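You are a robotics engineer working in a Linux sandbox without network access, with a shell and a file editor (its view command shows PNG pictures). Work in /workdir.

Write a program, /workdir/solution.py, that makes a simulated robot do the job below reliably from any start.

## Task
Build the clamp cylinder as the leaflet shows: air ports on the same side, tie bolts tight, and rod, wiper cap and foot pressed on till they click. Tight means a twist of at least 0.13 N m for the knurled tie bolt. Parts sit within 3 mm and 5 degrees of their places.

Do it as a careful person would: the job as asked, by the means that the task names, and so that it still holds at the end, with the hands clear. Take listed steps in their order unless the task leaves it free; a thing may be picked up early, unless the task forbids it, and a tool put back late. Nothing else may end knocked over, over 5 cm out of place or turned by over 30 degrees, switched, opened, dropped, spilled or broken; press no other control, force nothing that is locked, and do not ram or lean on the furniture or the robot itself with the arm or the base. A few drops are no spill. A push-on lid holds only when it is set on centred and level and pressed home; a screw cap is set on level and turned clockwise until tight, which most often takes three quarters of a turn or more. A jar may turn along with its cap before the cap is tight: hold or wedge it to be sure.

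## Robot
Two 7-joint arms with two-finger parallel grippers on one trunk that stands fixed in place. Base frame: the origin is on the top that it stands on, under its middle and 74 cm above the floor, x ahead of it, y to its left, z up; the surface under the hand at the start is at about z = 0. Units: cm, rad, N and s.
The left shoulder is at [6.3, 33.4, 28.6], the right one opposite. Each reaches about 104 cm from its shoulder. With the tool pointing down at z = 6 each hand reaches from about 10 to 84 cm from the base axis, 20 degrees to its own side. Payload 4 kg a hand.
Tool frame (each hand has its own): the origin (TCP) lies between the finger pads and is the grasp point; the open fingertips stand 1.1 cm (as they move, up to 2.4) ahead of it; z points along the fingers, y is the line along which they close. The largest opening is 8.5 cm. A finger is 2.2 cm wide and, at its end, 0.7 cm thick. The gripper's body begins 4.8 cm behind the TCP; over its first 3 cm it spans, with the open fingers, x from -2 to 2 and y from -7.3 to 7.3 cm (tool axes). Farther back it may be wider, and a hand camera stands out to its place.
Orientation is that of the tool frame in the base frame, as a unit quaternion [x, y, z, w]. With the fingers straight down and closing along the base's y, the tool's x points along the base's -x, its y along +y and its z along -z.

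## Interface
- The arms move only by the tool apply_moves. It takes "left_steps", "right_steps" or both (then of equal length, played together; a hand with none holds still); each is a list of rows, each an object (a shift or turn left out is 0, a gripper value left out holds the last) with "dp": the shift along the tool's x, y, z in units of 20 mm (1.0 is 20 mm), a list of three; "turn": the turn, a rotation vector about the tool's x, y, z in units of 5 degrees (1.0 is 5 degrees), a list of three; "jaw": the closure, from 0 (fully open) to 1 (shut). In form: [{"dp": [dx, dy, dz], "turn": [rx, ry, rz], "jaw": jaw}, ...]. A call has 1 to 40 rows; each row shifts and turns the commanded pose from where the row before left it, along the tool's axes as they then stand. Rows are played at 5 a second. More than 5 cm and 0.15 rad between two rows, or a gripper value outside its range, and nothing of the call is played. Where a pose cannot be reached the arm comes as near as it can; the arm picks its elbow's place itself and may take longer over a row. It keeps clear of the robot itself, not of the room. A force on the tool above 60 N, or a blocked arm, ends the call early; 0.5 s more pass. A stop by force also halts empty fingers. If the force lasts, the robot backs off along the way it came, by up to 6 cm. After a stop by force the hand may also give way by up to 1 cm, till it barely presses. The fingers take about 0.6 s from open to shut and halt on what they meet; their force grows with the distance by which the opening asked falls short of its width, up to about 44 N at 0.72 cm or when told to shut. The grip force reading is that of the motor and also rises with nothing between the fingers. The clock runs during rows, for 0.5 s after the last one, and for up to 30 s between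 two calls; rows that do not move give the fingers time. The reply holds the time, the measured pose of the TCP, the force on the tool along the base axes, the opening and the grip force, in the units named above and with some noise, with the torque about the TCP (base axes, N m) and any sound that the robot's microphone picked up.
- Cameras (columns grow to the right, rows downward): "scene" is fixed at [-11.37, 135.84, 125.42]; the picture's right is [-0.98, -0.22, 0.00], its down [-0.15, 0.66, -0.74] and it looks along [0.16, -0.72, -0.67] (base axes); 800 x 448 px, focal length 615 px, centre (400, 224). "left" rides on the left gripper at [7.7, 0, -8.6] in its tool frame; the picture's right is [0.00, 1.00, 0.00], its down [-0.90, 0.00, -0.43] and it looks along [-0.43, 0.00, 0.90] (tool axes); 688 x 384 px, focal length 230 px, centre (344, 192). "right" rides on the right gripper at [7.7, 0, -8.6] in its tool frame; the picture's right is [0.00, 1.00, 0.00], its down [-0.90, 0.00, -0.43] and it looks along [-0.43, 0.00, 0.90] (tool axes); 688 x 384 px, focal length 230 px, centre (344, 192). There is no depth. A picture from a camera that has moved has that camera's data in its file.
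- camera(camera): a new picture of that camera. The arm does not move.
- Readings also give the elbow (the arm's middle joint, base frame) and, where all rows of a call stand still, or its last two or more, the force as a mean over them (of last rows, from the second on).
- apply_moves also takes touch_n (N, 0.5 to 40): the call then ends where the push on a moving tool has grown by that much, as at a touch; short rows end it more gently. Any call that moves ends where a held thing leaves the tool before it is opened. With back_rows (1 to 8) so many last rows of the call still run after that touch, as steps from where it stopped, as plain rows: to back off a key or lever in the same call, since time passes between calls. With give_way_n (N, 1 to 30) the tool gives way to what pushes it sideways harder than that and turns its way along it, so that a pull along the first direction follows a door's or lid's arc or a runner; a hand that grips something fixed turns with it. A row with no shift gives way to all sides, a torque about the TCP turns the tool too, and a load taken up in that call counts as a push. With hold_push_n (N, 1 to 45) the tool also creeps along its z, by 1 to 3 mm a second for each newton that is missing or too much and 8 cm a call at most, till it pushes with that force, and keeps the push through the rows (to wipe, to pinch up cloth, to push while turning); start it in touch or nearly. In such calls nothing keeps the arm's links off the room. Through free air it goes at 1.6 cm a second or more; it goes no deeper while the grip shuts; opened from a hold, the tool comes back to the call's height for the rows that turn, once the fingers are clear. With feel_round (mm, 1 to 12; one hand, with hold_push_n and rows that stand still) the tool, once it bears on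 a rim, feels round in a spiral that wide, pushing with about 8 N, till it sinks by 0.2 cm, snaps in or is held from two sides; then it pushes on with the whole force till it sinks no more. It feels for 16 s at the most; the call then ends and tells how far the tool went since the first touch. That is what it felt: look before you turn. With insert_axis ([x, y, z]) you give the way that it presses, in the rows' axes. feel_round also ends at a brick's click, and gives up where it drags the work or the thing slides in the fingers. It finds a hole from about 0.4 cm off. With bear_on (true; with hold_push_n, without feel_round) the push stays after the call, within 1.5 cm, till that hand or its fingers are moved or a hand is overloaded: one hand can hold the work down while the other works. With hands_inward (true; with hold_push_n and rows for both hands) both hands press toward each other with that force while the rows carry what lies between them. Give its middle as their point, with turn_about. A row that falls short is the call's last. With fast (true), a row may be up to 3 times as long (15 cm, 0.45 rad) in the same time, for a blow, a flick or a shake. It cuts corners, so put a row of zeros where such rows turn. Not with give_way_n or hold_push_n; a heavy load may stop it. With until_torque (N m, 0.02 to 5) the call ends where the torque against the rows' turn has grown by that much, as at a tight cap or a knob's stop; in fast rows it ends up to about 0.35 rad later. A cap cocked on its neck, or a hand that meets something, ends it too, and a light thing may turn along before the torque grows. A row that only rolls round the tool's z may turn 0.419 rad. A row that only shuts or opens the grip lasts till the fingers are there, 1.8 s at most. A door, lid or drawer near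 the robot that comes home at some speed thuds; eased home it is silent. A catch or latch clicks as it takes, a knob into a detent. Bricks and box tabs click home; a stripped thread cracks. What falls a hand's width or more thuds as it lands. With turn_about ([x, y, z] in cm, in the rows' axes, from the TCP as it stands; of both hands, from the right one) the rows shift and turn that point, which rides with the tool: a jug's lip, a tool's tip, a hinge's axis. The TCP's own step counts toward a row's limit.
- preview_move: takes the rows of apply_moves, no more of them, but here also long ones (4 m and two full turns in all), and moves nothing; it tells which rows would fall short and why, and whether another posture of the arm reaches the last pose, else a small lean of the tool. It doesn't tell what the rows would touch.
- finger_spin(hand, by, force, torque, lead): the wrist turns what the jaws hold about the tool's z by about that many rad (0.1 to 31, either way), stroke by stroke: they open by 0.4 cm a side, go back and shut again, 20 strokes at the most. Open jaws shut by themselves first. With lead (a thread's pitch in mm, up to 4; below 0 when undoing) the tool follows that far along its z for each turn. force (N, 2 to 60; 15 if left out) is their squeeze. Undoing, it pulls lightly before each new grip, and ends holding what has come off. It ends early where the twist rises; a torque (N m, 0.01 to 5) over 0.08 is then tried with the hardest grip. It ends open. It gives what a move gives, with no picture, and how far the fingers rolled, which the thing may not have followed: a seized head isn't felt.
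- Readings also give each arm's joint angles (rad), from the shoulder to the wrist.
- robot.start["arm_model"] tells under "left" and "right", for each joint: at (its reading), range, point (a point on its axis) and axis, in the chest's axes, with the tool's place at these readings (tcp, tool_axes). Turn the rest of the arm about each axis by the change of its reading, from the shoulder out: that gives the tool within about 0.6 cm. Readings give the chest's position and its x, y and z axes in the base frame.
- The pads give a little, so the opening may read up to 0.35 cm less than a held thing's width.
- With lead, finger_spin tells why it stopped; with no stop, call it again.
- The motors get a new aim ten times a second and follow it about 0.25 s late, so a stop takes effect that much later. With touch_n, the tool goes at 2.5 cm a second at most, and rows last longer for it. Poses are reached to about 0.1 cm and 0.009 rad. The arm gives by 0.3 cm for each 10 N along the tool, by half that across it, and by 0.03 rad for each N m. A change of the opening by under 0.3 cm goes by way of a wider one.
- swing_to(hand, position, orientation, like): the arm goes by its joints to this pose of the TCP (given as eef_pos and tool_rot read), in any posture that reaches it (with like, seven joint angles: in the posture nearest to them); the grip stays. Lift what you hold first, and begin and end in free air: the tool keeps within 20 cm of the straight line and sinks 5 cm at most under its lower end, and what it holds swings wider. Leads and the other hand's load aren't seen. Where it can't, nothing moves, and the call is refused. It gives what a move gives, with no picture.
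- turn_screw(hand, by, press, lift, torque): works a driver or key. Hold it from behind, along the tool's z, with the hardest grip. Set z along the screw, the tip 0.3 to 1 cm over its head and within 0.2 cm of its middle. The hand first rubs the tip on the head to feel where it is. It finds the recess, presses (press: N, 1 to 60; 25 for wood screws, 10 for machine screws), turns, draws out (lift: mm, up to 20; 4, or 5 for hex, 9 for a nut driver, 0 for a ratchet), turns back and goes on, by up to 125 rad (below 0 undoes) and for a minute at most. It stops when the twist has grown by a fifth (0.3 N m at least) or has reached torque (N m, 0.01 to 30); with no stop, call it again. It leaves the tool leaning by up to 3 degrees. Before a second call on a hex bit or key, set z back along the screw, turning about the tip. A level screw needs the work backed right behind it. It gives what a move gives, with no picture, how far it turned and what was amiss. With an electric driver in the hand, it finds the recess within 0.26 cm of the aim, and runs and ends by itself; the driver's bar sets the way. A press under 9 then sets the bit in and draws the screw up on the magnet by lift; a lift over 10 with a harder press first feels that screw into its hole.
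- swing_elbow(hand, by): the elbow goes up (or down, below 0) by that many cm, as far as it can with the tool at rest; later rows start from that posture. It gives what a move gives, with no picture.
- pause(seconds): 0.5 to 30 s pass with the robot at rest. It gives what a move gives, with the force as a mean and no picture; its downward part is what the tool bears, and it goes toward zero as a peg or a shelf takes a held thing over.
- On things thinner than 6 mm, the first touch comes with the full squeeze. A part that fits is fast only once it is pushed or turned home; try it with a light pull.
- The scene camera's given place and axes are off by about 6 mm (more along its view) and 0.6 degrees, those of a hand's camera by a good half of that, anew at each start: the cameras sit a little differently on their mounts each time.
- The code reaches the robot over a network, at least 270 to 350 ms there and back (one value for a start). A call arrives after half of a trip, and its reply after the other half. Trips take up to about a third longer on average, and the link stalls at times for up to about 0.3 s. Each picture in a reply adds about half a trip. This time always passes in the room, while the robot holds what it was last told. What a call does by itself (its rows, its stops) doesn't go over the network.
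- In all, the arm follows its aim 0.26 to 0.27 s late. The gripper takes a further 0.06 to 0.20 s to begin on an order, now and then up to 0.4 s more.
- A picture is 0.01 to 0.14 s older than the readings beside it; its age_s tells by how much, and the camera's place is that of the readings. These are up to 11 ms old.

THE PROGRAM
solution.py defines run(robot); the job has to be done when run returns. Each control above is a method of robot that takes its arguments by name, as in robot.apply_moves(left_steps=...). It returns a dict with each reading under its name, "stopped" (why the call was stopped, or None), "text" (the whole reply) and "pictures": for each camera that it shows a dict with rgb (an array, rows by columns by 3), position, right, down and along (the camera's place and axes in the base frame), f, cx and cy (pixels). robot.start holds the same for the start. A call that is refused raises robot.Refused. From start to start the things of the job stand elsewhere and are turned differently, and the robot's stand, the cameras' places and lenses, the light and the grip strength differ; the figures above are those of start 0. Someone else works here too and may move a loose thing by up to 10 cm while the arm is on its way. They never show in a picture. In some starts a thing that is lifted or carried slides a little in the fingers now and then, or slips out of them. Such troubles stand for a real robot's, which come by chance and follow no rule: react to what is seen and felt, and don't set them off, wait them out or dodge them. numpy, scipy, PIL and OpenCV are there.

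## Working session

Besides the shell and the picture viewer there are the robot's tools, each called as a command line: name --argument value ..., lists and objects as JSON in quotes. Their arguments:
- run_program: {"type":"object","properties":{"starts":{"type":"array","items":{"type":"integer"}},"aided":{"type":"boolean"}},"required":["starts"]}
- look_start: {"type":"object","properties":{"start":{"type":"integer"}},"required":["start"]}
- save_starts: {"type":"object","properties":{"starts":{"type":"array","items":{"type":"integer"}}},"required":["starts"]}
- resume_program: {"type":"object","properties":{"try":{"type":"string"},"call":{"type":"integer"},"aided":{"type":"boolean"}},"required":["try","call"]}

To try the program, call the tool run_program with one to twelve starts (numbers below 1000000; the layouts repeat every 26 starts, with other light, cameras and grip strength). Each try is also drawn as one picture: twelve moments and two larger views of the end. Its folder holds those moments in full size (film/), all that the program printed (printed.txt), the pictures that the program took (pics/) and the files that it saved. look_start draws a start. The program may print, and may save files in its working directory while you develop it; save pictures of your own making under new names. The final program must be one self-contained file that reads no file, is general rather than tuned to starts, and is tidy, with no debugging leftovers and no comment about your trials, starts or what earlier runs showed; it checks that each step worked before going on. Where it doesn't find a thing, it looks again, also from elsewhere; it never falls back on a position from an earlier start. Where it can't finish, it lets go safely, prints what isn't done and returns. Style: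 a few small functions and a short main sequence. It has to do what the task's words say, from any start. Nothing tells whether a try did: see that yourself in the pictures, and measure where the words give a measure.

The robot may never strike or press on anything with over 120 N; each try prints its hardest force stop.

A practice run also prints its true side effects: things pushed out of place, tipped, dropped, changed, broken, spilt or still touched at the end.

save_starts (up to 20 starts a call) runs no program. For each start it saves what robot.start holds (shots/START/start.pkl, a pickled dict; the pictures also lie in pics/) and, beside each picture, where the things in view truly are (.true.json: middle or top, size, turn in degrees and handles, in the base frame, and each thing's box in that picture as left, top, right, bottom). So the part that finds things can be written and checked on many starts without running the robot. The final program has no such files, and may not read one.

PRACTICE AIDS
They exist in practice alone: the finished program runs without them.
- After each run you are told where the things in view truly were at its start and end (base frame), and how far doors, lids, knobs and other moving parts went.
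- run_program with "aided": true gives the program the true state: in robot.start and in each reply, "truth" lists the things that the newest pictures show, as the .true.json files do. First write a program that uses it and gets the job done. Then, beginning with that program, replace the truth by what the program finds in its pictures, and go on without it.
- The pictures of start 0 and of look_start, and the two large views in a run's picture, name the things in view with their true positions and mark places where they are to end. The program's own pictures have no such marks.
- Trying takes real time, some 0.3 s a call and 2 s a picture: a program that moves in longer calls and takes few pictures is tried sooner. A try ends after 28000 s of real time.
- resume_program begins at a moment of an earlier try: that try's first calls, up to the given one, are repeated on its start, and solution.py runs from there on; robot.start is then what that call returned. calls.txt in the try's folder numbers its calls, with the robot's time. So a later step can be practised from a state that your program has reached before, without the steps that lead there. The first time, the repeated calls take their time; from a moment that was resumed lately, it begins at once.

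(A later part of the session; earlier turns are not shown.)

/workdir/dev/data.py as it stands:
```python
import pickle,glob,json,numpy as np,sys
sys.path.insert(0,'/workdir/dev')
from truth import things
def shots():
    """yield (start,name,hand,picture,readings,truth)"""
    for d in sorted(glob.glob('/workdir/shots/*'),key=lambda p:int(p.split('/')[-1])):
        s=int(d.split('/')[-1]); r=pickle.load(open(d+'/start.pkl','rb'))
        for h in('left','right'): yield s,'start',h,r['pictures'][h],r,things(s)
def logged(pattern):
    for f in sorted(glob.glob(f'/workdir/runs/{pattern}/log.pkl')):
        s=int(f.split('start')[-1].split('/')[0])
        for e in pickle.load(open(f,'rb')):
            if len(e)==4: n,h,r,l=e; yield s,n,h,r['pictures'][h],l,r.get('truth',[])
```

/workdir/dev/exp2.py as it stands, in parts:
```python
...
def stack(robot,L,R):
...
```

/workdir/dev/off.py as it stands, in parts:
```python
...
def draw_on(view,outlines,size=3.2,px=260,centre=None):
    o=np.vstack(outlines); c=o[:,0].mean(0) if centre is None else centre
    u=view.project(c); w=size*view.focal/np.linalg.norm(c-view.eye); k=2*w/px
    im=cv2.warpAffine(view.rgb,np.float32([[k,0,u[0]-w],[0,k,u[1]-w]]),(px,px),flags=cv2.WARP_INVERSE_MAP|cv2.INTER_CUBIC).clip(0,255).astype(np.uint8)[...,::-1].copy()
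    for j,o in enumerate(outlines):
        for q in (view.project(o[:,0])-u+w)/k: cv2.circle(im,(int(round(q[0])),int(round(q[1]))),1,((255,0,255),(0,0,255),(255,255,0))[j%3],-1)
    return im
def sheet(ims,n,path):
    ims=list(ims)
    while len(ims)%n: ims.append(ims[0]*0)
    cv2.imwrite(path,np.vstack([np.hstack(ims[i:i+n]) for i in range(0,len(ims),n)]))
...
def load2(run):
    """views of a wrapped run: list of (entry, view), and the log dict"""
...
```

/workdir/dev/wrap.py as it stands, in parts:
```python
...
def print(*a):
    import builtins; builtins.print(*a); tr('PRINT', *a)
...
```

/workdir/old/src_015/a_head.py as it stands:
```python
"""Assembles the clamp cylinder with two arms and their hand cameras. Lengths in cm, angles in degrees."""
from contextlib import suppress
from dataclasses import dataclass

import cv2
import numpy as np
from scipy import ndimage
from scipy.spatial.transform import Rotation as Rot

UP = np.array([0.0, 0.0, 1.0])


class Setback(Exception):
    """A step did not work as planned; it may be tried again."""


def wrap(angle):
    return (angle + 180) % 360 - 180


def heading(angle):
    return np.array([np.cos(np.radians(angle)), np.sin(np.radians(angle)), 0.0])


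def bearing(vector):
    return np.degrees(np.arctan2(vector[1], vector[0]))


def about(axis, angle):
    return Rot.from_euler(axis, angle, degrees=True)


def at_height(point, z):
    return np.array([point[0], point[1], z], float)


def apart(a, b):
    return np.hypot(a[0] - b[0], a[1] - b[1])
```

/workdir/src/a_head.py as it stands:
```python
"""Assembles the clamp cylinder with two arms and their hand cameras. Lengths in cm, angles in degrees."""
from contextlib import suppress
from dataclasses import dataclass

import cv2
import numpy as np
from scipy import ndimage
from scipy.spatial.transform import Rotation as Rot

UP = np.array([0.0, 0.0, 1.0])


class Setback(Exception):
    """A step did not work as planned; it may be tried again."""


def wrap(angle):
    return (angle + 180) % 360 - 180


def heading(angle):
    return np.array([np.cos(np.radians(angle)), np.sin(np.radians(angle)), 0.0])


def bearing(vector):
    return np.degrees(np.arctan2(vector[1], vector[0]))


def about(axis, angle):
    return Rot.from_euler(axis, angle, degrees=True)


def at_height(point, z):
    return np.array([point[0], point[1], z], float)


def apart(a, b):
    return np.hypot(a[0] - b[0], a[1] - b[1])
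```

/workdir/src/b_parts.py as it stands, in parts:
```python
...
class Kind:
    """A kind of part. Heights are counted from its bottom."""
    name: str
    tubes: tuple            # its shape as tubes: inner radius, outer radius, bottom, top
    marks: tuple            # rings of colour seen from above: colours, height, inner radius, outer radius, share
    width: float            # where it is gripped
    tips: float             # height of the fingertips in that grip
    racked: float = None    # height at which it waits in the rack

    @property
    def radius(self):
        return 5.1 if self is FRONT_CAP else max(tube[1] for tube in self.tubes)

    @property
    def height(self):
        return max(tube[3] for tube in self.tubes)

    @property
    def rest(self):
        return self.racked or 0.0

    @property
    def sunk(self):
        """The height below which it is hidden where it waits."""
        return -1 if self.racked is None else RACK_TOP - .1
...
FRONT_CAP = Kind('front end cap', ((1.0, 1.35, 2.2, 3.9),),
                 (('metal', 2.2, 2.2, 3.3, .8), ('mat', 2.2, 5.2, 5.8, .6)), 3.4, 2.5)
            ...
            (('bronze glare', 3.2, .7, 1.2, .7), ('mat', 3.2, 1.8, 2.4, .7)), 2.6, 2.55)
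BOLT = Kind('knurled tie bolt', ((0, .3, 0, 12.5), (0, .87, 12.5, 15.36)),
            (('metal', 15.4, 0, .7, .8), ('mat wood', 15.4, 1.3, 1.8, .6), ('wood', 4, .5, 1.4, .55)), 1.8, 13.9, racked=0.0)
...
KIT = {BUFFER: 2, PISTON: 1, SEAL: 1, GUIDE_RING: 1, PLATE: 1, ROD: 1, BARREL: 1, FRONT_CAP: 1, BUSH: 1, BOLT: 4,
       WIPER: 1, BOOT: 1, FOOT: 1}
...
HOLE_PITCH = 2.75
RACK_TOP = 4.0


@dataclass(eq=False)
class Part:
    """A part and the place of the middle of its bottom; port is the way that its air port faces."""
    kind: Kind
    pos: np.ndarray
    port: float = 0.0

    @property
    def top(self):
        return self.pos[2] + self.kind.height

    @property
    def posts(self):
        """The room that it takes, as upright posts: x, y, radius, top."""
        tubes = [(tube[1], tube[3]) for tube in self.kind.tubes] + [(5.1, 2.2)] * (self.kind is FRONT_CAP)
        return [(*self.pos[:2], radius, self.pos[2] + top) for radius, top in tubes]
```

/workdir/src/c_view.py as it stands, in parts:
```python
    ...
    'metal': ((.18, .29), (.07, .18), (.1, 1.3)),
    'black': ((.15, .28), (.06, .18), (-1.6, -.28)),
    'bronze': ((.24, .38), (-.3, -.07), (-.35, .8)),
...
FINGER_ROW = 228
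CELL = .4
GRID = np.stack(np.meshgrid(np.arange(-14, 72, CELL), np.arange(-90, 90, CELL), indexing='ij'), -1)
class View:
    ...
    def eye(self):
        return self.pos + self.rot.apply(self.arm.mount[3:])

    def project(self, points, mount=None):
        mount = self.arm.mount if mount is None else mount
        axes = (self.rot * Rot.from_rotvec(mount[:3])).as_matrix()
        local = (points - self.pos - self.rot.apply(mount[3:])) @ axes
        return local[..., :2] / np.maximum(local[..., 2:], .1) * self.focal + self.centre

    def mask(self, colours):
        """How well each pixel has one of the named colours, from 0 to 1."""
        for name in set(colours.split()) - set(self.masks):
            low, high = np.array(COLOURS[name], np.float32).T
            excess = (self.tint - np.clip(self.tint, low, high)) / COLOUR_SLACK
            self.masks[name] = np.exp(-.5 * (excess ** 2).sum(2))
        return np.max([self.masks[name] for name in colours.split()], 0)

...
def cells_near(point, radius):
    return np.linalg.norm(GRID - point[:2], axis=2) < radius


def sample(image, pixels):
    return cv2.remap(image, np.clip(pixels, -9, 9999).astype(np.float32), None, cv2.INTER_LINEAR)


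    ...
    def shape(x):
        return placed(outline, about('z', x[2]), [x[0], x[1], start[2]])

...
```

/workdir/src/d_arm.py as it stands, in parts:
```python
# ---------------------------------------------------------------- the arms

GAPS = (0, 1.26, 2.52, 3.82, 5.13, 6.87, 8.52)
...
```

```bash
cd /workdir && cat dev/wrap.py dev/build.py dev/sum.py; ls dev tmp | head -80; ls runs | tail -20
```

```text
# ================================================================ DEV WRAPPER
import pickle, time as _time, traceback, functools
np.set_printoptions(suppress=True, precision=2, linewidth=170)
_T = []; _LOG = []; _G = {}
def tr(*a):
    _T.append('%7.1f ' % _G['bench'].arms[0].readings['time'] + ' '.join(str(np.round(x, 2)) if isinstance(x, (float, np.ndarray)) else str(x) for x in a))
def _truth(name, xy, z=None):
    T = [t for t in _G.get('truth', []) if t['name'] == name]
    return min(T, key=lambda t: apart(t['centre'], xy) + (0 if z is None else abs(t['foot_top_z'][0] - z))) if T else None
def _show(name, xy, z=None):
    t = _truth(name, xy, z)
    return t and 'TRUE d=%s z=%s yaw=%s tilt=%s' % (np.round(np.array(t['centre'][:2]) - xy[:2], 2), t['foot_top_z'], t['yaw'], t['tilt'])
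def hook(owner, name):
    def deco(f):
        old = globals()[name] if owner is None else getattr(owner, name)
        new = lambda *a, **k: f(old, *a, **k)
        globals().__setitem__(name, new) if owner is None else setattr(owner, name, new)
    return deco
@hook(Bench, '__init__')
def _(old, s, robot): _G['bench'] = s; old(s, robot)
@hook(Arm, 'look')
def _(old, s, tag=None):
    import sys
    r = s.robot.camera(camera=s.side); _G['truth'] = r.get('truth', []); p = r['pictures'][s.side]
    tag = tag or sys._getframe(2).f_code.co_name
    _LOG.append(dict(tag=tag, side=s.side, pos=s.pos, quat=s.rot.as_quat(), gap=s.gap, mount=s.mount.copy(), truth=_G['truth'], time=s.readings['time'], kind=_G.get('kind'),
                     hold=s.hold if s.part else None, port=s.part.port if s.part else None, pic={k: p[k] for k in ('f', 'cx', 'cy')}))
    return View(s, p)
@hook(Arm, 'play')
def _(old, s, rows, **k):
    try: return old(s, rows, **k)
    finally:
        r = s.readings; heard = r.pop('heard', None)
        if heard or (r['stopped'] and not ('touch_n' in k and 'changed by as' in r['stopped'])) or 'until_torque' in k:
            tr('   play', s.side, len(rows), k, s.pos, round(s.yaw, 1), 'gap', s.gap, r[s.side + '_gripper_force'], 'F', r[s.side + '_force'], 'Mz', r[s.side + '_moment'][2], heard or '', (r['stopped'] or '')[:70])
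@hook(Arm, 'lower')
def _(old, s, point, step, touch):
    z = old(s, point, step, touch)
    tr('   lower', round(point[2], 2), '->', round(z, 2), 'aim', (point - _G.get('axis', point))[:2], 'at', (s.bottom - _G.get('axis', point))[:2], 'F', s.readings[s.side + '_force'], 'STOP' if s.readings['stopped'] else '')
    return z
@hook(Arm, 'can_follow')
def _(old, s, poses):
    ok = old(s, poses)
    if not ok: tr('   cannot', s.side, poses[-1][0], s.robot.preview_move(**{s.side + '_steps': s.rows(poses[::-(len(poses) // 40 + 1)][::-1])})['text'][27:160].replace('\n', ' '))
    return ok
@hook(Bench, 'travel')
def _(old, s, arm, pos, yaw, tilt=0):
    try: old(s, arm, pos, yaw, tilt)
    except Setback: tr('   TRAVEL FAILED', arm.side, pos, yaw, tilt, 'at', arm.pos, round(arm.yaw), arm.readings[arm.side + '_joint angles']); raise
    e = np.array(arm.readings[arm.side + '_elbow']) - arm.shoulder; w = arm.pos - arm.rot.apply([0, 0, 31]) - arm.shoulder
    side = np.cross(w / np.hypot(*w[:2]), e)[2]
    if abs(side) > 12 or abs(arm.joints[2]) > 70: tr('   elbow aside', arm.side, round(side), arm.joints[:3].round(), pos)
@hook(Bench, 'take_stock')
def _(old, s, views, *a):
    old(s, views, *a); tr('stock', len(views), 'missing', [k.name for k in s.missing()], 'centre', s.centre, s.port, s.edges)
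@hook(None, 'locate')
def _(old, view, part, room, span):
    was = part.pos; ok = old(view, part, room, span)
    tr('  locate', part.kind.name, view.arm.side, round(view.arm.yaw), round(view.arm.tilt), ok, part.pos, 'moved', round(apart(was, part.pos), 1), round(part.port, 1) if part.kind is FRONT_CAP else '', _show(part.kind.name, part.pos))
    return ok
@hook(None, 'pick_up')
def _(old, bench, part, step):
    arm = old(bench, part, step); _G.setdefault('grip', arm.readings[arm.side + '_gripper_force']); tr('  held', arm.side, 'gap', arm.gap, arm.readings[arm.side + '_gripper_force'], 'hold', arm.hold); return arm
@hook(None, 'height_error')
def _(old, view, part, low, high):
    e = old(view, part, low, high)
    tr('  in hand' if low < -1 else '  seat', round(view.arm.yaw), 'z', round(part.pos[2], 2), 'err', round(e, 2), _show(part.kind.name, part.pos, part.pos[2]))
    return e
@hook(None, 'pin_down')
def _(old, view, part):
    old(view, part)
    if part.pos[2] > 10: tr('  cap', round(part.port, 1), _show(part.kind.name, part.pos))
@hook(None, 'fit')
def _(old, bench, step):
    _G.update(kind=step.kind.name, axis=axis_of(bench, step))
    if SHORT and _G.get('grip', 0) > 29 and step.corner not in (None, 225): return
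    tr('==', step.kind.name, step.corner or ''); old(bench, step)
@hook(None, 'strokes')
def _(old, bench, arm, step, count):
    if not (SHORT and _G.get('grip', 0) > 29 and count == 12): old(bench, arm, step, count)
@hook(None, 'twist')
def _(old, arm, pos, yaw, angle, torque):
    r = old(arm, pos, yaw, angle, torque)
    if r or angle < 90:
        if AIDED: arm.look('tight')
        tr('  twist', torque, r, 'turned', round(wrap(yaw + angle / 2 - arm.yaw)), _show(BOLT.name, pos))
    if angle < 90 and SHORT:
        for tq in (.13, .16, .2):
            arm.aim = pointing(yaw + 15); arm.move(pos)
            x = arm.robot.finger_spin(hand=arm.side, by=.4, torque=tq, lead=1); arm.readings.update(x); arm.look('tight')
            tr('  spin', tq, x['stopped'], x.get('fingers rolled'), _show(BOLT.name, pos)); arm.aim = pointing(arm.yaw); arm.set_gap(2.5)
    return r
@hook(None, 'persist')
def _(old, bench, action, *a):
    if action.__name__ in ('tighten', 'tighten_hard'):
        if SHORT and _G.get('grip', 0) > 29: return
        tr('==', action.__name__, a[0].corner)
    return old(bench, action, *a)
@hook(Arm, 'unwind')
def _(old, s):
    old(s); tr('unwound', s.side, s.pos, s.joints.round(), s.readings['stopped'] or '')
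_run = run
def print(*a):
    import builtins; builtins.print(*a); tr('PRINT', *a)
def run(robot):
    global AIDED
    AIDED = 'truth' in robot.start
    try: _run(robot)
    except Exception: print(traceback.format_exc()[-600:])
    finally:
        open('trace.txt', 'w').write('\n'.join(_T) + '\n'); b = _G['bench']
        pickle.dump(dict(log=_LOG, centre=b.centre, port=b.port, mounts={a.side: a.mount for a in b.arms}), open('log2.pkl', 'wb'))
import sys,glob
s=''.join(open(f).read() for f in sorted(glob.glob('/workdir/src/*.py')))
if 'wrap' in sys.argv: s+=open('/workdir/dev/wrap.py').read()+'\nSHORT=%s\n'%('short' in sys.argv)+''.join(open(a).read() for a in sys.argv[1:] if a.endswith('.py'))
open('/workdir/solution.py','w').write(s); compile(s,'solution.py','exec'); print(s.count('\n'),'lines')
"""short digest of wrapped runs"""
import sys,glob,re
for f in sorted(glob.glob(f'/workdir/runs/{sys.argv[1]}*/trace.txt')):
    L=open(f).read().splitlines(); kind='';out=[];pecks={};grip=''
    for l in L:
        t=l.split()[0]
        if ' == ' in l: kind=l.split('==')[1].strip().split()[-1]
        if ' held ' in l and not grip: grip=l.split()[5]
        if 'PRINT' in l: out.append(t+' '+l.split('PRINT')[1].strip()[:90])
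        if 'TRAVEL FAILED' in l: out.append(l.strip()[:110])
        if ' lower ' in l and 'STOP' in l: pecks[kind]=pecks.get(kind,0)+1
        m=re.search(r'(in hand|seat) \S+ z (\S+) err (\S+) TRUE d=\[\s*(\S+)\s+(\S+)\s*\] z=\[(\S+), \S+\] yaw=\S+ tilt=(\S+)',l)
        if m:
            z,e,dx,dy,tz,tl=map(float,m.groups()[1:])
            if (max(abs(dx),abs(dy))>.22 and kind!='cap' and abs(dx)+abs(dy)<3) or 5>abs(z-tz)>.17 or tl>1 or e: out.append(f'{t} {m[1]} {kind} d={dx},{dy} dz={tz-z:.2f} tilt {tl} err {e}')
        m=re.search(r'locate (.*) (left|right) \S+ \S+ (True|False) .* moved (\S+) .*TRUE d=\[\s*(\S+)\s+(\S+)\s*\]',l)
        if m and (m[3]=='False' or float(m[4])>2 or max(abs(float(m[5])),abs(float(m[6])))>.17 and 'front' not in m[1]): out.append(f'{t} locate {kind} {m[3]} moved {m[4]} d={m[5]},{m[6]}')
        m=re.search(r'  cap (\S+)',l)
        if m and abs(float(m[1])%360-180)>1: out.append(f'{t} cap {m[1]}')
        if 'thud' in l or 'crack' in l: out.append(t+' HEARD '+('thud' if 'thud' in l else 'crack'))
    print(f.split('/')[-2],'grip',grip,'t',L[-1].split()[0],'stocks',[l.split()[2] for l in L if ' stock ' in l][-1:],'cannot',sum('cannot' in l for l in L),'unwound',sum('unwound' in l for l in L),'pecks',{k:v for k,v in pecks.items() if v>4})
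    for o in out[:14]: print('    ',o)
dev:
build.py
cal_test.py
data.py
exp1.py
exp2.py
exp3.py
lib0.py
mk.py
mock.py
motion.py
off.py
sum.py
truth.py
wrap.py

tmp:
a.png
a0.png
a1.png
a2.png
b.png
c.png
col.py
crops.py
deny.py
held.py
lay.py
m.png
m1.txt
m2.txt
mounts.pkl
sc0.png
sc12.png
sc18.png
sc24.png
sc6.png
seat.py
stock.py
t1.py
t2.py
t3.py
t4.py
t5.py
t6.py
t7.py
t8.py
z2.py
zoom.py
012_start42
012_start68
012_start9
012_start94
013_start16
013_start42
014_start16
014_start21
014_start4
014_start9
015_start16
015_start19
015_start21
015_start22
015_start4
015_start9
016_start16
016_start26
016_start27
016_start29
```

```bash
cd /workdir && grep -n -B6 -A6 "slipped" runs/016_start26/trace.txt | cut -c1-230 | head -40; echo ----; grep -n -B5 -A8 -i "slipped\|left the" runs/015_start22/trace.txt | cut -c1-230 | head -40; ls runs/016_start26; sed -n 1,3p runs/016_start26/calls.txt | cut -c1-300
```

```text
102-  597.5    lower 13.4 -> 13.71 aim [0. 0.] at [0.1  0.01] F [-1.5, -0.2, 1.2] STOP
103-  600.5   seat -194 z 13.7 err 0 TRUE d=[-0.01  0.01] z=[13.7, 16.9] yaw=-3.0 tilt=0
104-  600.5 == knurled tie bolt 225
105-  610.8   locate knurled tie bolt right -120 0 True [ 37.02 -15.48   0.  ] moved 0.3  TRUE d=[-0.02 -0.02] z=[0.0, 15.4] yaw=-90.0 tilt=0
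106-  618.7   held right gap 1.79 0.1 hold [-0.02  0.   16.32]
107-  621.7    TRAVEL FAILED right [33.77 12.75 32.22] 584.98 0 at [ 36.88 -15.53  22.3 ] -120 [0.536, 0.208, 0.03, 1.918, -0.005, 1.016, 0.545]
108:  621.7 PRINT the knurled tie bolt slipped out of the fingers
109-  626.7   locate knurled tie bolt right -120 0 False [ 36.89 -15.58   0.  ] moved 0.0  TRUE d=[ 1.11 -1.02] z=[3.0, 18.5] yaw=-53.0 tilt=12
110-  630.1   locate knurled tie bolt right -120 0 True [ 38.77 -18.61   0.  ] moved 3.6  TRUE d=[-0.77  2.01] z=[3.0, 18.5] yaw=-53.0 tilt=12
111-  634.0   locate knurled tie bolt right -130 0 True [ 38.06 -18.86   0.  ] moved 0.7  TRUE d=[-1.06 -1.44] z=[0.0, 15.4] yaw=-90.0 tilt=0
112-  642.9 PRINT the knurled tie bolt was missed by the fingers
113-  647.9   locate knurled tie bolt right -130 0 False [ 37.2 -20.4   0. ] moved 0.0  TRUE d=[-0.3 -0. ] z=[0.0, 15.4] yaw=-92.0 tilt=1
114-  651.3   locate knurled tie bolt right -130 0 True [ 36.81 -20.64   0.  ] moved 0.5  TRUE d=[0.09 0.24] z=[0.0, 15.4] yaw=-92.0 tilt=1
----
72-  416.0    lower 18.6 -> 18.47 aim [0. 0.] at [-0.04  0.05] F [-0.1, 0.0, 0.2] 
73-  420.0    lower 14.3 -> 14.42 aim [0. 0.] at [ 0.05 -0.04] F [0.3, 0.2, -0.7] 
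74-  422.8   after TRUE d=[0.11 0.09] z=[7.3, 8.3] yaw=-171.0 tilt=0 
75-  422.8 == cylinder barrel 
76-  431.9   locate cylinder barrel left -180 0 True [26.09 11.39  0.  ] moved 0.4  TRUE d=[0.01 0.01] z=[0.0, 10.0] yaw=-127.0 tilt=0
77:  441.1 PRINT the cylinder barrel slipped out of the fingers
78-  441.1 == cylinder barrel 
79:  442.8    play left 4 {} [26.07 11.54 16.53] -179.9 gap 0.01 26.8 F [-0.7, 0.2, -0.6] Mz 0.01  stopped in row 1 (left hand): the held thing left the tool; the comman
80-  442.8    TRAVEL FAILED left [26.09 11.39 17.79] 180 0 at [26.07 11.54 16.53] -180 [0.745, 0.18, -0.079, 2.19, 0.019, 0.77, -0.838]
81:  442.8 PRINT stopped in row 1 (left hand): the held thing left the tool; the commanded pose is now the measured one
82-  442.8 == cylinder barrel 
83-  445.0   locate cylinder barrel left -180 0 True [25.72 13.07  0.  ] moved 1.7  TRUE d=[-0.02  0.03] z=[0.0, 10.0] yaw=-119.0 tilt=0
84-  448.2   locate cylinder barrel left -180 0 True [25.71 13.09  0.  ] moved 0.0  TRUE d=[-0.01  0.01] z=[0.0, 10.0] yaw=-119.0 tilt=0
85-  458.2   held left gap 5.58 33.1 hold [-0.05 -0.   10.46]
86-  461.5   over gate -210 bottom z 22.39 TRUE d=[ 0.03 -0.03] z=[22.4, 32.4] yaw=-148.0 tilt=0
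87-  464.0    lower 21.1 -> 20.95 aim [0. 0.] at [0.1  0.06] F [-0.3, -0.9, -0.9] 
88-  466.6    lower 20.0 -> 19.91 aim [0. 0.] at [-0.13  0.05] F [0.5, -0.1, -1.1] 
89-  473.1    lower 7.2 -> 7.21 aim [0. 0.] at [ 0.13 -0.04] F [-0.3, 0.0, -1.7] 
calls.txt
film
film.png
log2.pkl
pics
printed.txt
solution.py
trace.txt
1 1.2 s apply_moves
2 9.1 s swing_to
3 9.4 s preview_move
```

```bash
cd /workdir && cat dev/off.py dev/mock.py | cut -c1-200; ls runs
```

```text
"""offline helpers: exec the src files, fake arms"""
import sys,glob,pickle,numpy as np; sys.path.insert(0,'/workdir/dev')
np.set_printoptions(suppress=True,precision=2,linewidth=170)
from data import *
for _f in sorted(glob.glob('/workdir/src/*.py')): exec(compile(open(_f).read(),_f,'exec'))
NOM=np.r_[Rot.from_matrix(np.array([[0,1,0],[-.9023,0,-.4311],[-.4311,0,.9023]]).T).as_rotvec(),7.7,0,-8.6]
class FA:
    def __init__(s,h): s.side=h; s.mount=NOM.copy()
def mkview(arms,h,p,l):
    a=arms[h]; a.pos=np.array(l[h+'_eef_pos']); a.rot=Rot.from_quat(l[h+'_tool_rot']); a.gap=l[h+'_finger_gap']; return View(a,p)
def load(run):
    arms={h:FA(h) for h in('left','right')}
    return arms,[(n,mkview(arms,h,p,l),T) for s,n,h,p,l,T in logged(run)]
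def draw_on(view,outlines,size=3.2,px=260,centre=None):
    o=np.vstack(outlines); c=o[:,0].mean(0) if centre is None else centre
    u=view.project(c); w=size*view.focal/np.linalg.norm(c-view.eye); k=2*w/px
    im=cv2.warpAffine(view.rgb,np.float32([[k,0,u[0]-w],[0,k,u[1]-w]]),(px,px),flags=cv2.WARP_INVERSE_MAP|cv2.INTER_CUBIC).clip(0,255).astype(np.uint8)[...,::-1].copy()
    for j,o in enumerate(outlines):
        for q in (view.project(o[:,0])-u+w)/k: cv2.circle(im,(int(round(q[0])),int(round(q[1]))),1,((255,0,255),(0,0,255),(255,255,0))[j%3],-1)
    return im
def sheet(ims,n,path):
    ims=list(ims)
    while len(ims)%n: ims.append(ims[0]*0)
    cv2.imwrite(path,np.vstack([np.hstack(ims[i:i+n]) for i in range(0,len(ims),n)]))
def fixture_truth(s): return np.array([*[t['centre'][:2] for t in things(s) if t['name']=='piston'][0],0])+[-6,13.5,0]
def load2(run):
    """views of a wrapped run: list of (entry, view), and the log dict"""
    d=pickle.load(open(f'/workdir/runs/{run}/log2.pkl','rb')); arms={h:FA(h) for h in('left','right')}
    for h in arms: arms[h].mount=d['mounts'][h]
    files=[f for f in sorted(glob.glob(f'/workdir/runs/{run}/pics/*.png'),key=lambda f:int(f.split('/')[-1].split('_')[0])) if not f.split('/')[-1].startswith('000')]
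    assert len(files)==len(d['log']),(len(files),len(d['log']))
    class Lazy(dict):
        def __missing__(e,k):
            a=arms[e['side']]; a.pos=e['pos']; a.rot=Rot.from_quat(e['quat']); e['view']=View(a,dict(e['pic'],rgb=cv2.imread(e['file'])[...,::-1])); return e['view']
    return [Lazy(e,file=f) for e,f in zip(d['log'],files)],d
"""kinematic mock to check planning on all layouts"""
exec(open('/workdir/dev/off.py').read())
import time
class Mock:
    class Refused(Exception): pass
    def __init__(s,n):
        s.start=pickle.load(open(f'/workdir/shots/{n}/start.pkl','rb')); s.r=dict(s.start); s.t=0; s.bad=[]
    def swing_elbow(s,**k): return dict(s.r)
    def swing_to(s,hand,position,orientation,like): s.r[hand+'_eef_pos']=position; s.r[hand+'_tool_rot']=orientation; s.r[hand+'_joint angles']=like; return dict(s.r,stopped=None)
    def preview_move(s,**k): return {'text':'ok'}
    def apply_moves(s,**k):
        h='left' if 'left_steps' in k else 'right'; arm=[a for a in s.bench.arms if a.side==h][0]
        p=np.array(s.r[h+'_eef_pos']); R=Rot.from_quat(s.r[h+'_tool_rot']); st=None
        for row in k[h+'_steps']:
            dp=np.array(row.get('dp',[0,0,0]))*2; tu=np.radians(np.array(row.get('turn',[0,0,0]))*5)
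            assert np.linalg.norm(dp)<=5 and (np.linalg.norm(tu)<=.15 or np.abs(tu[:2]).max()==0 and abs(tu[2])<=.419),(dp,tu)
            p=p+R.apply(dp); R=R*Rot.from_rotvec(tu); s.t+=.2
            if not 24.3<np.linalg.norm(arm.wrist(p,R))<72: s.bad.append((h,p.round(),round(np.linalg.norm(arm.wrist(p,R)))))
            if 'jaw' in row:
                g=np.interp(row['jaw'],JAWS[::-1],GAPS[::-1])
                near=[q for q in s.bench.loose if q is arm.part or apart(q.pos,p)<1.5 and p[2]<q.pos[2]+q.kind.height+2.5]
                s.r[h+'_finger_gap']=max([g]+[q.kind.width for q in near])
        s.t+=.85
        s.r[h+'_eef_pos']=p; s.r[h+'_tool_rot']=R.as_quat(); s.r['heard']='snap'; s.r['time']=s.t
        yaw=bearing(R.apply([0,1,0]))-90; q=list(s.r[h+'_joint angles']); q[4]=0; q[6]=-arm.outward*np.radians(arm.winding(p,yaw)); s.r[h+'_joint angles']=q
        return dict(s.r,stopped='torque' if 'until_torque' in k or k.get('touch_n')==5 and row['dp'][2]<0 else None)
def fake_survey(b,n):
    T=things(n); F=fixture_truth(n); b.centre=F; b.port=180.; b.edges={1:85,-1:68-F[1]}
    K={k.name:k for k in KIT}
    for t in T:
        if t['name'] in K and K[t['name']] not in(BOLT,ROD):
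            k=K[t['name']]; b.loose.append(Part(k,at_height(t['centre'],k.rest),t['yaw']-90))
    P=F+[6,-13.5,0]
    b.loose+=[Part(ROD,P+[0,-6.8,2.6])]+[Part(BOLT,P+[0,-12-4.8*i,0]) for i in range(4)]
    for k in b.missing(): b.loose.append(Part(k,F+[-5,-30-7*len(b.missing()),0]))
    b.bare=b.open_mat=b.rack_middle=np.ones(GRID.shape[:2],bool)
    X,Y=GRID[...,0],GRID[...,1]
    cl=((X>47)&(abs(Y-F[1]-5)<21))|(Y<F[1]-68)|(X<-10); rows=np.arange(len(GRID))[:,None]
    depth=(rows-np.maximum.accumulate(rows*~cl))*CELL
    b.clutter=cell_posts(cl,np.minimum(2+2.5*depth,27)); b.rack=cell_posts((abs(X-P[0])<3)&(Y<P[1]+4)&(Y>P[1]-30),4.)
if __name__=='__main__':
  _pick,_ins=pick_up,insert
  for n in map(int,sys.argv[1:]):
    m=Mock(n); out=[]
    def sv(b): m.bench=b; fake_survey(b,n)
    Bench.survey=sv; Arm.look=lambda s:None; locate=lambda *a:True; height_error=lambda *a:0; pin_down=lambda v,p:setattr(p,'port',180)
    def pick_up(b,part,step):
        a=_pick(b,part,step); g=grip_pose(part,a.yaw,a.tilt); c=crowding(np.vstack([b.posts(but=part),ROBOT_POSTS]),part.kind.width+1.6,g,a.rot)
        out.append(part.kind.name.split()[-1][:4]+':'+a.side[0].upper()+('/%d'%a.tilt if a.tilt>3 else '')+('(%.1f)'%c if c>1 else '')); return a
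    t=time.time(); run(m); print(n,round(m.t),'cpu',round(time.time()-t),' '.join(o for o in out if '/' in o or '(' in o),len(m.bad))
003_start2
004_start2
005_start0
006_start0
007_start16
008_start16
008_start42
008_start68
009_start16
010_start16
010_start42
012_start1
012_start12
012_start15
012_start16
012_start19
012_start21
012_start24
012_start4
012_start42
012_start68
012_start9
012_start94
013_start16
013_start42
014_start16
014_start21
014_start4
014_start9
015_start16
015_start19
015_start21
015_start22
015_start4
015_start9
016_start16
016_start26
016_start27
016_start29
```

```bash
cd /workdir
cat > tmp/l26.py <<'E'
exec(open('/workdir/dev/off.py').read())
L,d=load2('016_start26')
for i,e in enumerate(L):
    if e['time']>600 and e['time']<1000: print(i,round(e['time']),e['tag'],e['side'],e['pos'],[(np.round(t['centre'],1).tolist(),t['tilt'],t['yaw']) for t in e['truth'] if 'bolt' in t['name'] and t['tilt']>3] if e['tag']!='look_from' else '')
E
python3 tmp/l26.py | cut -c1-170 | head -50
```

```text
53 600 look_at_work left [31.13 10.08 26.78] []
54 611 approach right [ 36.86 -15.49  21.62] []
55 627 approach right [ 36.83 -15.67  21.63] [([38.0, -16.6, 10.7], 12, -53.0)]
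56 630 approach right [ 36.77 -15.43  39.27] [([38.0, -16.6, 10.7], 12, -53.0)]
57 634 approach right [ 38.8  -18.78  21.79] [([38.0, -16.6, 10.7], 12, -53.0)]
58 648 approach right [ 37.1  -20.44  21.74] [([38.2, -16.4, 10.7], 12, -56.0)]
59 651 approach right [ 36.95 -20.33  39.24] [([38.2, -16.4, 10.7], 12, -56.0)]
60 655 approach right [ 37.05 -20.73  21.47] [([38.2, -16.4, 10.7], 12, -56.0)]
61 658 approach right [ 36.7  -20.48  39.42] [([38.2, -16.4, 10.7], 12, -56.0)]
62 662 approach right [ 36.94 -20.89  21.75] [([38.2, -16.4, 10.7], 12, -56.0)]
63 666 approach right [ 36.84 -20.53  39.3 ] [([38.2, -16.4, 10.7], 12, -56.0)]
64 670 approach right [ 36.78 -20.71  21.72] [([38.2, -16.4, 10.7], 12, -56.0)]
65 682 insert right [33.92 12.73 34.89] [([38.3, -15.0, 10.7], 11, -57.0), ([32.9, 11.7, 26.2], 13, -122.0)]
66 853 approach right [ 36.94 -20.65  21.6 ] [([38.8, -17.4, 10.7], 21, -57.0), ([27.0, -18.2, 1.9], 98, -38.0)]
67 856 approach right [ 36.78 -20.62  39.31] [([38.8, -17.4, 10.7], 21, -57.0), ([27.0, -18.2, 1.9], 98, -38.0)]
68 863 approach right [ 37.3  -25.06  21.9 ] [([38.8, -17.4, 10.7], 21, -57.0), ([27.0, -18.2, 1.9], 98, -38.0)]
69 874 insert right [33.58 12.61 34.89] [([43.7, -9.1, 0.6], 87, -10.0), ([27.0, -18.2, 1.9], 98, -38.0)]
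70 996 approach right [ 37.11 -29.82  21.49] [([43.7, -9.1, 0.6], 87, -10.0), ([27.0, -18.2, 1.9], 98, -38.0)]
```

```bash
cd /workdir && cat > tmp/l26.py <<'E'
exec(open('/workdir/dev/off.py').read())
L,d=load2('016_start26')
print([(i,round(e['time']),e['side'][0],e['pos'].round().tolist()) for i,e in enumerate(L) if e['tag']=='look_from' and 1000<e['time']<1300])
ims=[cv2.imread(L[i]['file']) for i in (55,56,67,70)]
sheet(ims,2,'/workdir/tmp/a.png')
E
python3 tmp/l26.py
```

```text
[(72, 1146, 'l', [48.0, 31.0, 33.0]), (73, 1151, 'l', [48.0, 12.0, 33.0]), (74, 1156, 'l', [34.0, 12.0, 33.0]), (75, 1160, 'l', [27.0, 12.0, 33.0]), (76, 1164, 'l', [37.0, 31.0, 33.0]), (77, 1168, 'r', [48.0, -31.0, 33.0]), (78, 1174, 'r', [48.0, -12.0, 33.0]), (79, 1177, 'r', [34.0, -12.0, 33.0]), (80, 1180, 'r', [27.0, -12.0, 33.0]), (81, 1185, 'r', [37.0, -31.0, 33.0]), (82, 1198, 'r', [37.0, -24.0, 32.0]), (83, 1201, 'r', [37.0, -8.0, 32.0]), (84, 1213, 'l', [22.0, 10.0, 28.0]), (85, 1218, 'l', [29.0, 49.0, 28.0]), (86, 1226, 'r', [22.0, -11.0, 28.0]), (87, 1252, 'l', [48.0, 31.0, 33.0]), (88, 1257, 'l', [48.0, 12.0, 33.0]), (89, 1262, 'l', [34.0, 12.0, 33.0]), (90, 1266, 'l', [27.0, 12.0, 33.0]), (91, 1270, 'l', [37.0, 31.0, 33.0]), (92, 1273, 'r', [48.0, -31.0, 33.0]), (93, 1277, 'r', [48.0, -12.0, 33.0]), (94, 1280, 'r', [34.0, -12.0, 33.0]), (95, 1284, 'r', [27.0, -12.0, 33.0]), (96, 1287, 'r', [37.0, -31.0, 33.0]), (97, 1299, 'r', [37.0, -25.0, 32.0])]
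```

View /workdir/tmp/a.png

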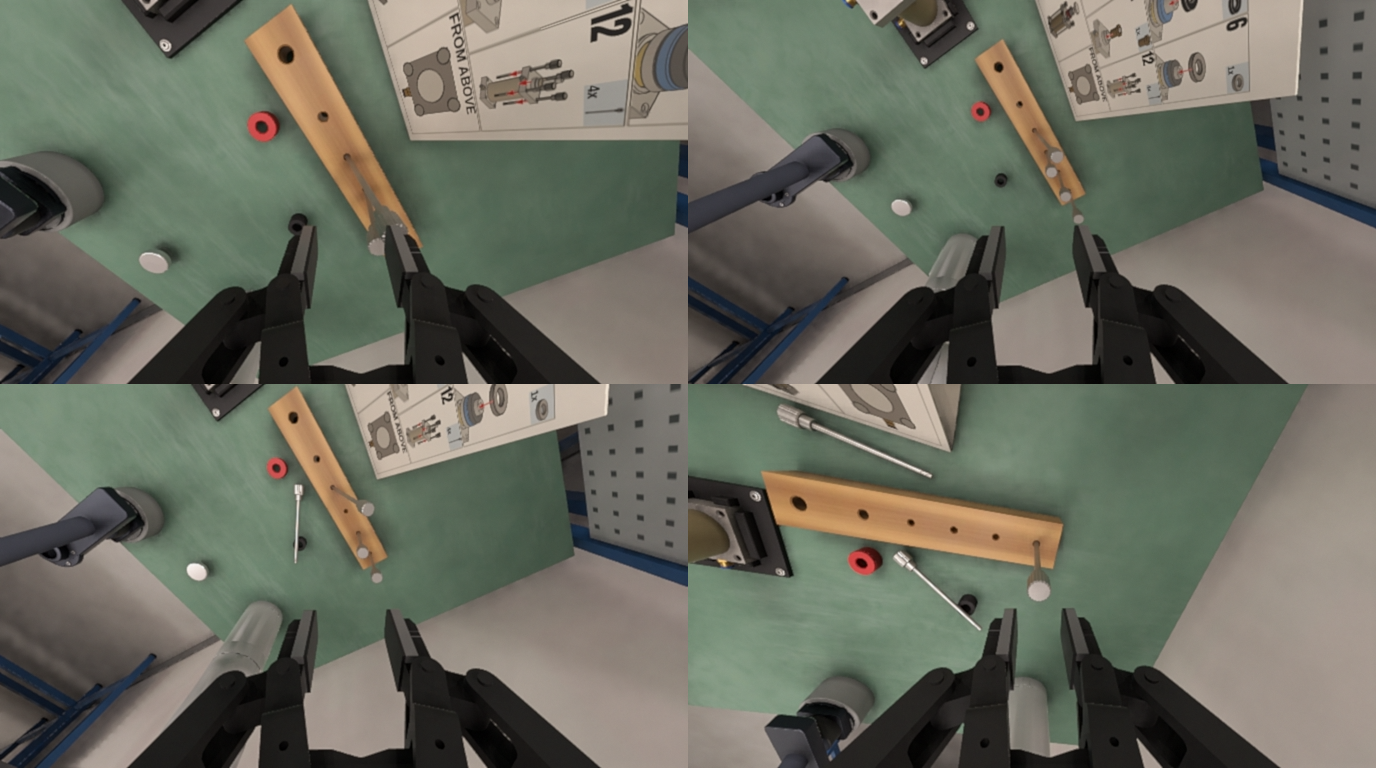

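```bash
cd /workdir && cp -r src old/src_016 && python3 - <<'E'
import re
p='src/a_head.py'; s=open(p).read()
s=s.replace("from dataclasses import dataclass\n","from dataclasses import dataclass, field\n")
s=s.replace("def at_height(","def unit(vector):\n    return vector / np.linalg.norm(vector, axis=-1, keepdims=True)\n\n\ndef at_height(")
open(p,'w').write(s)
p='src/b_parts.py'; s=open(p).read()
i=s.index("@dataclass(eq=False)")
s=s[:i]+'''@dataclass(eq=False)
class Part:
    """A part: the middle of its bottom, the way that its air port faces, and its axis from bottom to top."""
    kind: Kind
    pos: np.ndarray
    port: float = 0.0
    axis: np.ndarray = field(default_factory=UP.copy)
    unsure: bool = False    # whether it may have fallen over

    def at(self, height):
        return self.pos + height * self.axis

    @property
    def top(self):
        return self.pos[2] + self.kind.height

    @property
    def rims(self):
        """For each of its tubes, points round the two ends."""
        across = unit(np.cross(self.axis, [.6, .7, .1]))
        ring = RING @ [across, np.cross(self.axis, across)]
        return np.array([np.vstack([self.at(bottom) + outer * ring, self.at(top) + outer * ring])
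                         for _, outer, bottom, top in self.kind.tubes])

    @property
    def posts(self):
        """The room that it takes, as upright posts: x, y, radius, top."""
        lean = np.hypot(*self.axis[:2])
        tubes = [tube[1:] for tube in self.kind.tubes] + [(5.1, 0, 2.2)] * (self.kind is FRONT_CAP)
        return [(*self.at(z)[:2], radius, self.at(z)[2] + radius * lean) for radius, bottom, top in tubes
                for z in np.linspace(top, bottom, 1 + int((top - bottom) * lean / 1.5))]


'''
s=s.replace('''    @property
    def rest(self):''','''    @property
    def belly(self):
        """Its widest stretch that the fingers can hold in any pose: width and height."""
        _, outer, bottom, top = max(self.tubes, key=lambda tube: tube[1] * (tube[3] - tube[2] > .5))
        return 2 * outer, (bottom + top) / 2

    @property
    def rest(self):''')
s=s.replace("RACK_TOP = 4.0\n","RACK_TOP = 4.0\nRING = np.array([heading(angle)[:2] for angle in range(0, 360, 20)])\n")
open(p,'w').write(s)
E
cat > tmp/ev.py <<'E'
exec(open('/workdir/dev/off.py').read())
L,d=load2('016_start26')
v=L[70]['view']
cv2.imwrite('/workdir/tmp/a.png',np.vstack([cv2.resize(v.rgb[10:110,80:260,::-1].astype(np.uint8),None,fx=6,fy=6,interpolation=cv2.INTER_CUBIC),cv2.resize(v.rgb[155:255,190:370,::-1].astype(np.uint8),None,fx=6,fy=6,interpolation=cv2.INTER_CUBIC)]))
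print(v.tint[55:70,175].round(2).tolist())
print(L[55]['view'].tint[185,352:374:2].round(2).tolist())
E
python3 tmp/ev.py
```

```text
[[0.019999999552965164, 0.019999999552965164, -0.25999999046325684], [0.029999999329447746, 0.019999999552965164, -0.36000001430511475], [0.03999999910593033, 0.029999999329447746, -0.4000000059604645], [0.07999999821186066, 0.0, -0.4399999976158142], [0.15000000596046448, 0.029999999329447746, -0.3199999928474426], [0.20000000298023224, 0.07000000029802322, -0.0], [0.20000000298023224, 0.10999999940395355, 0.4399999976158142], [0.20000000298023224, 0.11999999731779099, 0.7099999785423279], [0.20000000298023224, 0.10999999940395355, 0.6200000047683716], [0.20000000298023224, 0.10000000149011612, 0.5099999904632568], [0.17000000178813934, 0.07000000029802322, 0.18000000715255737], [0.11999999731779099, 0.029999999329447746, -0.17000000178813934], [0.05999999865889549, 0.009999999776482582, -0.20999999344348907], [0.03999999910593033, 0.009999999776482582, -0.17000000178813934], [0.029999999329447746, 0.0, -0.15000000596046448]]
[[0.47999998927116394, -0.20999999344348907, 0.03999999910593033], [0.49000000953674316, -0.23000000417232513, -0.03999999910593033], [0.5, -0.23000000417232513, -0.03999999910593033], [0.5, -0.23000000417232513, -0.07000000029802322], [0.4399999976158142, -0.1599999964237213, -0.05999999865889549], [0.3199999928474426, -0.05999999865889549, -0.10999999940395355], [0.28999999165534973, -0.019999999552965164, -0.10000000149011612], [0.3100000023841858, -0.009999999776482582, -0.07999999821186066], [0.36000001430511475, -0.07000000029802322, -0.029999999329447746], [0.47999998927116394, -0.20000000298023224, -0.11999999731779099], [0.5, -0.25, -0.10000000149011612]]
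```

View /workdir/tmp/a.png

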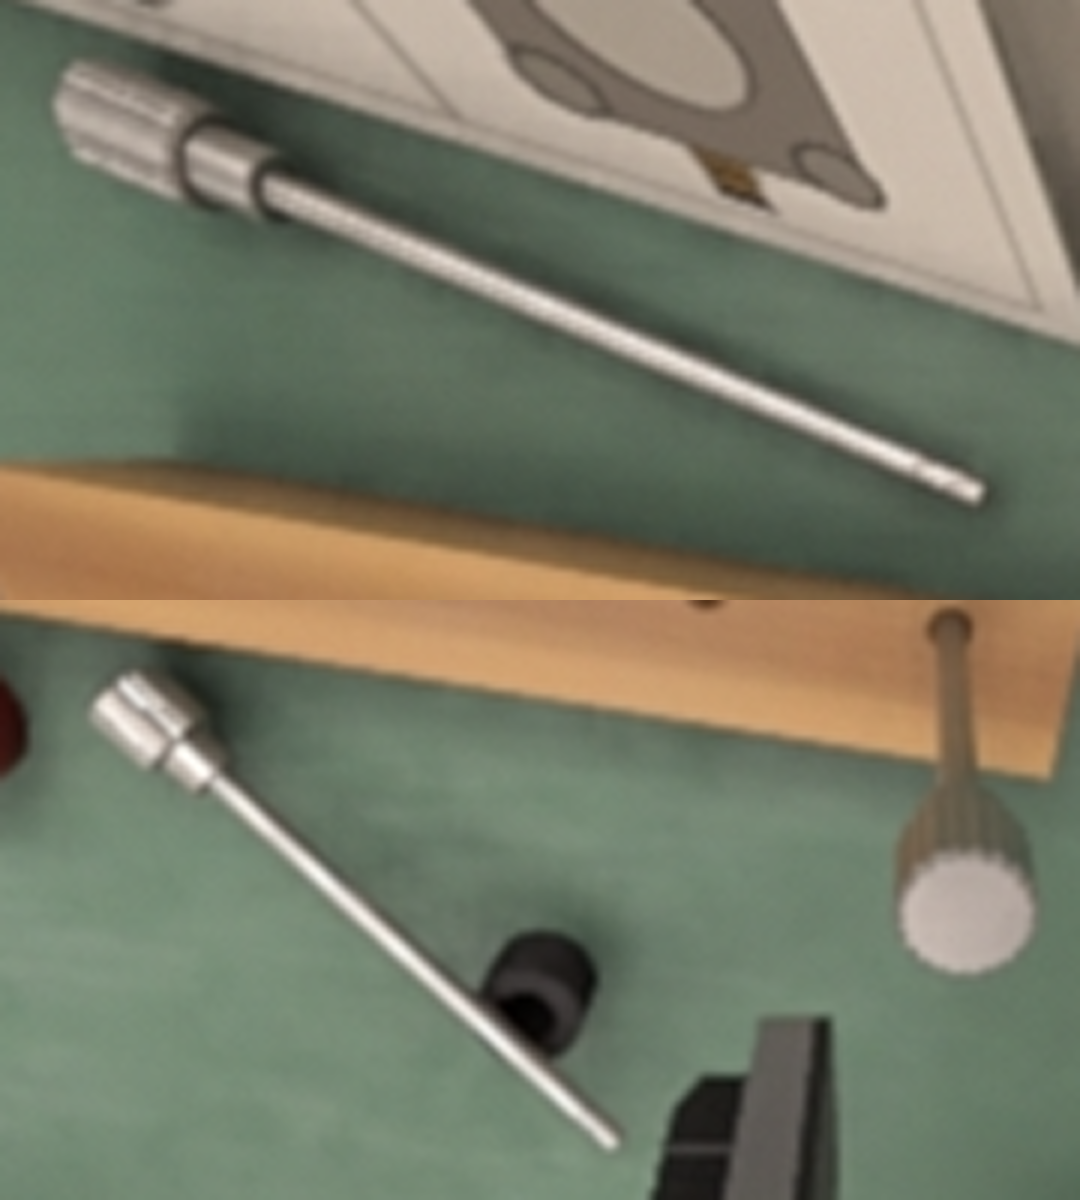

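```bash
cd /workdir && python3 - <<'E'
p='src/b_parts.py'; s=open(p).read()
s=s.replace("((0, .3, 0, 12.5), (0, .87, 12.5, 15.36))","((0, .3, 0, 12.5), (0, .55, 12.5, 13.5), (0, .87, 13.5, 15.36))")
s=s.replace('''    @property
    def rest(self):''','''    @property
    def colours(self):
        return self.marks[0][0].replace('metal', 'steel')

    @property
    def rest(self):''')
open(p,'w').write(s)
p='src/c_view.py'; s=open(p).read()
s=s.replace("    'black':","    'steel': ((.17, .32), (-.02, .18), (-.5, 1.3)),\n    'black':")
s=s.replace('''# ---------------------------------------------------------------- the arms
''','''# ---------------------------------------------------------------- the arms
''')
s+='''
# ---------------------------------------------------------------- parts in any pose

def silhouette(view, part):
    """A window of the picture, and which of its pixels the part covers."""
    pixels, size = view.project(part.rims), view.rgb.shape[1::-1]
    low = np.clip(pixels.min((0, 1)), 0, np.subtract(size, 1)).astype(int)
    high = np.clip(pixels.max((0, 1)) + 2, low + 1, size).astype(int)
    cover = np.zeros((high - low)[::-1], np.uint8)
    for tube in np.clip((pixels - low) * 16, -1e5, 1e5).astype(np.int32):
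        cv2.fillConvexPoly(cover, cv2.convexHull(tube), 1, shift=4)
    return np.s_[low[1]:high[1], low[0]:high[0]], cover


def evidence(view, kind, others):
    """For each pixel: 1 where it has the colours of the kind and nothing else explains them, -1 on mat or wood."""
    ground = view.mask('mat wood')
    size = int(2 * (kind.radius + 1.2) * view.focal / max(view.eye[2] - kind.height, 12)) | 1
    disc = cv2.getStructuringElement(cv2.MORPH_ELLIPSE, (size, size))
    explained = (cv2.filter2D(1 - ground, -1, disc / disc.sum()) > .9).astype(np.uint8)
    explained = cv2.dilate(explained, disc, iterations=1)
    for other in others:
        window, cover = silhouette(view, other)
        explained[window] |= cover
    clues = view.mask(kind.colours) * (1 - cv2.dilate(explained, np.ones((5, 5)))) - ground
    clues[FINGER_ROW:] = 0
    return clues


def support(clues, part):
    """How far the evidence speaks for a part in this pose: summed over its silhouettes, and as a share of them."""
    total = area = 0
    for view, image in clues:
        window, cover = silhouette(view, part)
        total += float((image[window] * cover).sum())
        area += int(cover[:max(FINGER_ROW - window[0].start, 0)].sum())
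    return total, total / max(area, 1)


def posed(kind, belly, axis):
    """A part with its belly at a point, but nowhere sunk into the bench."""
    part = Part(kind, belly - kind.belly[1] * unit(axis), axis=unit(axis), unsure=True)
    part.pos[2] -= min(part.rims[..., 2].min(), 0)
    return part


def polish(clues, part, spread, rounds):
    """Improves a pose by trying ever smaller changes."""
    random, kind, best = np.random.default_rng(0), part.kind, support(clues, part)[0]
    for scale in np.geomspace(spread, .03, rounds):
        shift, swing = random.normal(0, scale, (2, 3)) * random.permutation([[1], [random.random() < .3]])
        trial = posed(kind, part.at(kind.belly[1]) + shift, part.axis + 2 * swing / max(kind.height, 3))
        if (score := support(clues, trial)[0]) >= best:
            part, best = trial, score
    return part


def find_pose(views, kind, room, others):
    """A part of this kind in whatever pose, with its belly over the given cells; None if the pictures show none."""
    clues = [(view, evidence(view, kind, others)) for view in views]
    heights = np.arange(.5, kind.height + RACK_TOP + 1, .8)
    places = np.stack([np.dstack([GRID, np.full(GRID.shape[:2], z)]) for z in heights])
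    solid = np.array([sum(sample(image, view.project(layer)) for view, image in clues) for layer in places])
    solid = ndimage.gaussian_filter(solid, kind.belly[0] / 4 / np.array([.8, CELL, CELL])) * room
    seeds = (solid == ndimage.maximum_filter(solid, 5)) & (solid > .7)
    seeds = places[seeds][np.argsort(-solid[seeds])[:6]]
    axes = np.random.default_rng(0).normal(size=(400, 3))
    trials = [sorted((posed(kind, seed, axis) for axis in axes), key=lambda part: support(clues, part))[-3:] for seed in seeds]
    trials = [polish(clues, part, 1, 150) for best in trials for part in best]
    if trials:
        part = polish(clues, max(trials, key=lambda part: support(clues, part)), .4, 600)
        return part if support(clues, part)[1] > .3 else None

'''
open(p,'w').write(s)
E
cat > tmp/fp.py <<'E'
exec(open('/workdir/dev/off.py').read())
import time
L,d=load2('016_start26')
K={k.name:k for k in KIT}
def others_of(T):
    return [Part(K[t['name']],at_height(t['centre'],t['foot_top_z'][0])) for t in T if t['name'] in K and t['tilt']<3]
def show(part,views):
    ims=[]
    for v in views:
        o=part.rims.reshape(-1,1,3); ims.append(draw_on(v,[o],size=max(part.kind.height*.65,3),px=330))
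    return ims
ims=[]
for idx,pt,r in (((78,79,80,81,82,83),(27,-18),8),((78,79,83,82),(44,-8),9),((55,56,57,59),(37,-16),10)):
    V=[L[i]['view'] for i in idx]; T=L[idx[1]]['truth']; oth=others_of(T)+[Part(BOLT,np.array([36.9,-29.85,0]))]
    t=time.time(); p=find_pose(V,BOLT,cells_near(np.array(pt),r),oth)
    if p is None: print('none'); continue
    print(round(time.time()-t,1),p.at(7.68),np.degrees(np.arccos(p.axis[2])).round(1),bearing(p.axis).round(1),support([(v,evidence(v,BOLT,oth)) for v in V],p),[(t['centre'],t['tilt'],t['foot_top_z']) for t in T if t['tilt']>3])
    ims+=show(p,V[:4])
sheet(ims,4,'/workdir/tmp/a.png')
E
python3 tmp/fp.py
```

```text
9.6 [ 26.96 -18.17   1.95] 95.2 52.8 (1838.2065124511719, 0.6565023258754186) [([43.7, -9.1, 0.6], 87, [-0.9, 2.2]), ([27.0, -18.2, 1.9], 98, [-0.2, 4.0])]
20.8 [43.68 -9.16  1.09] 84.2 76.3 (2225.5320434570312, 0.7922862383257498) [([43.7, -9.1, 0.6], 87, [-0.9, 2.2]), ([27.0, -18.2, 1.9], 98, [-0.2, 4.0])]
none
```

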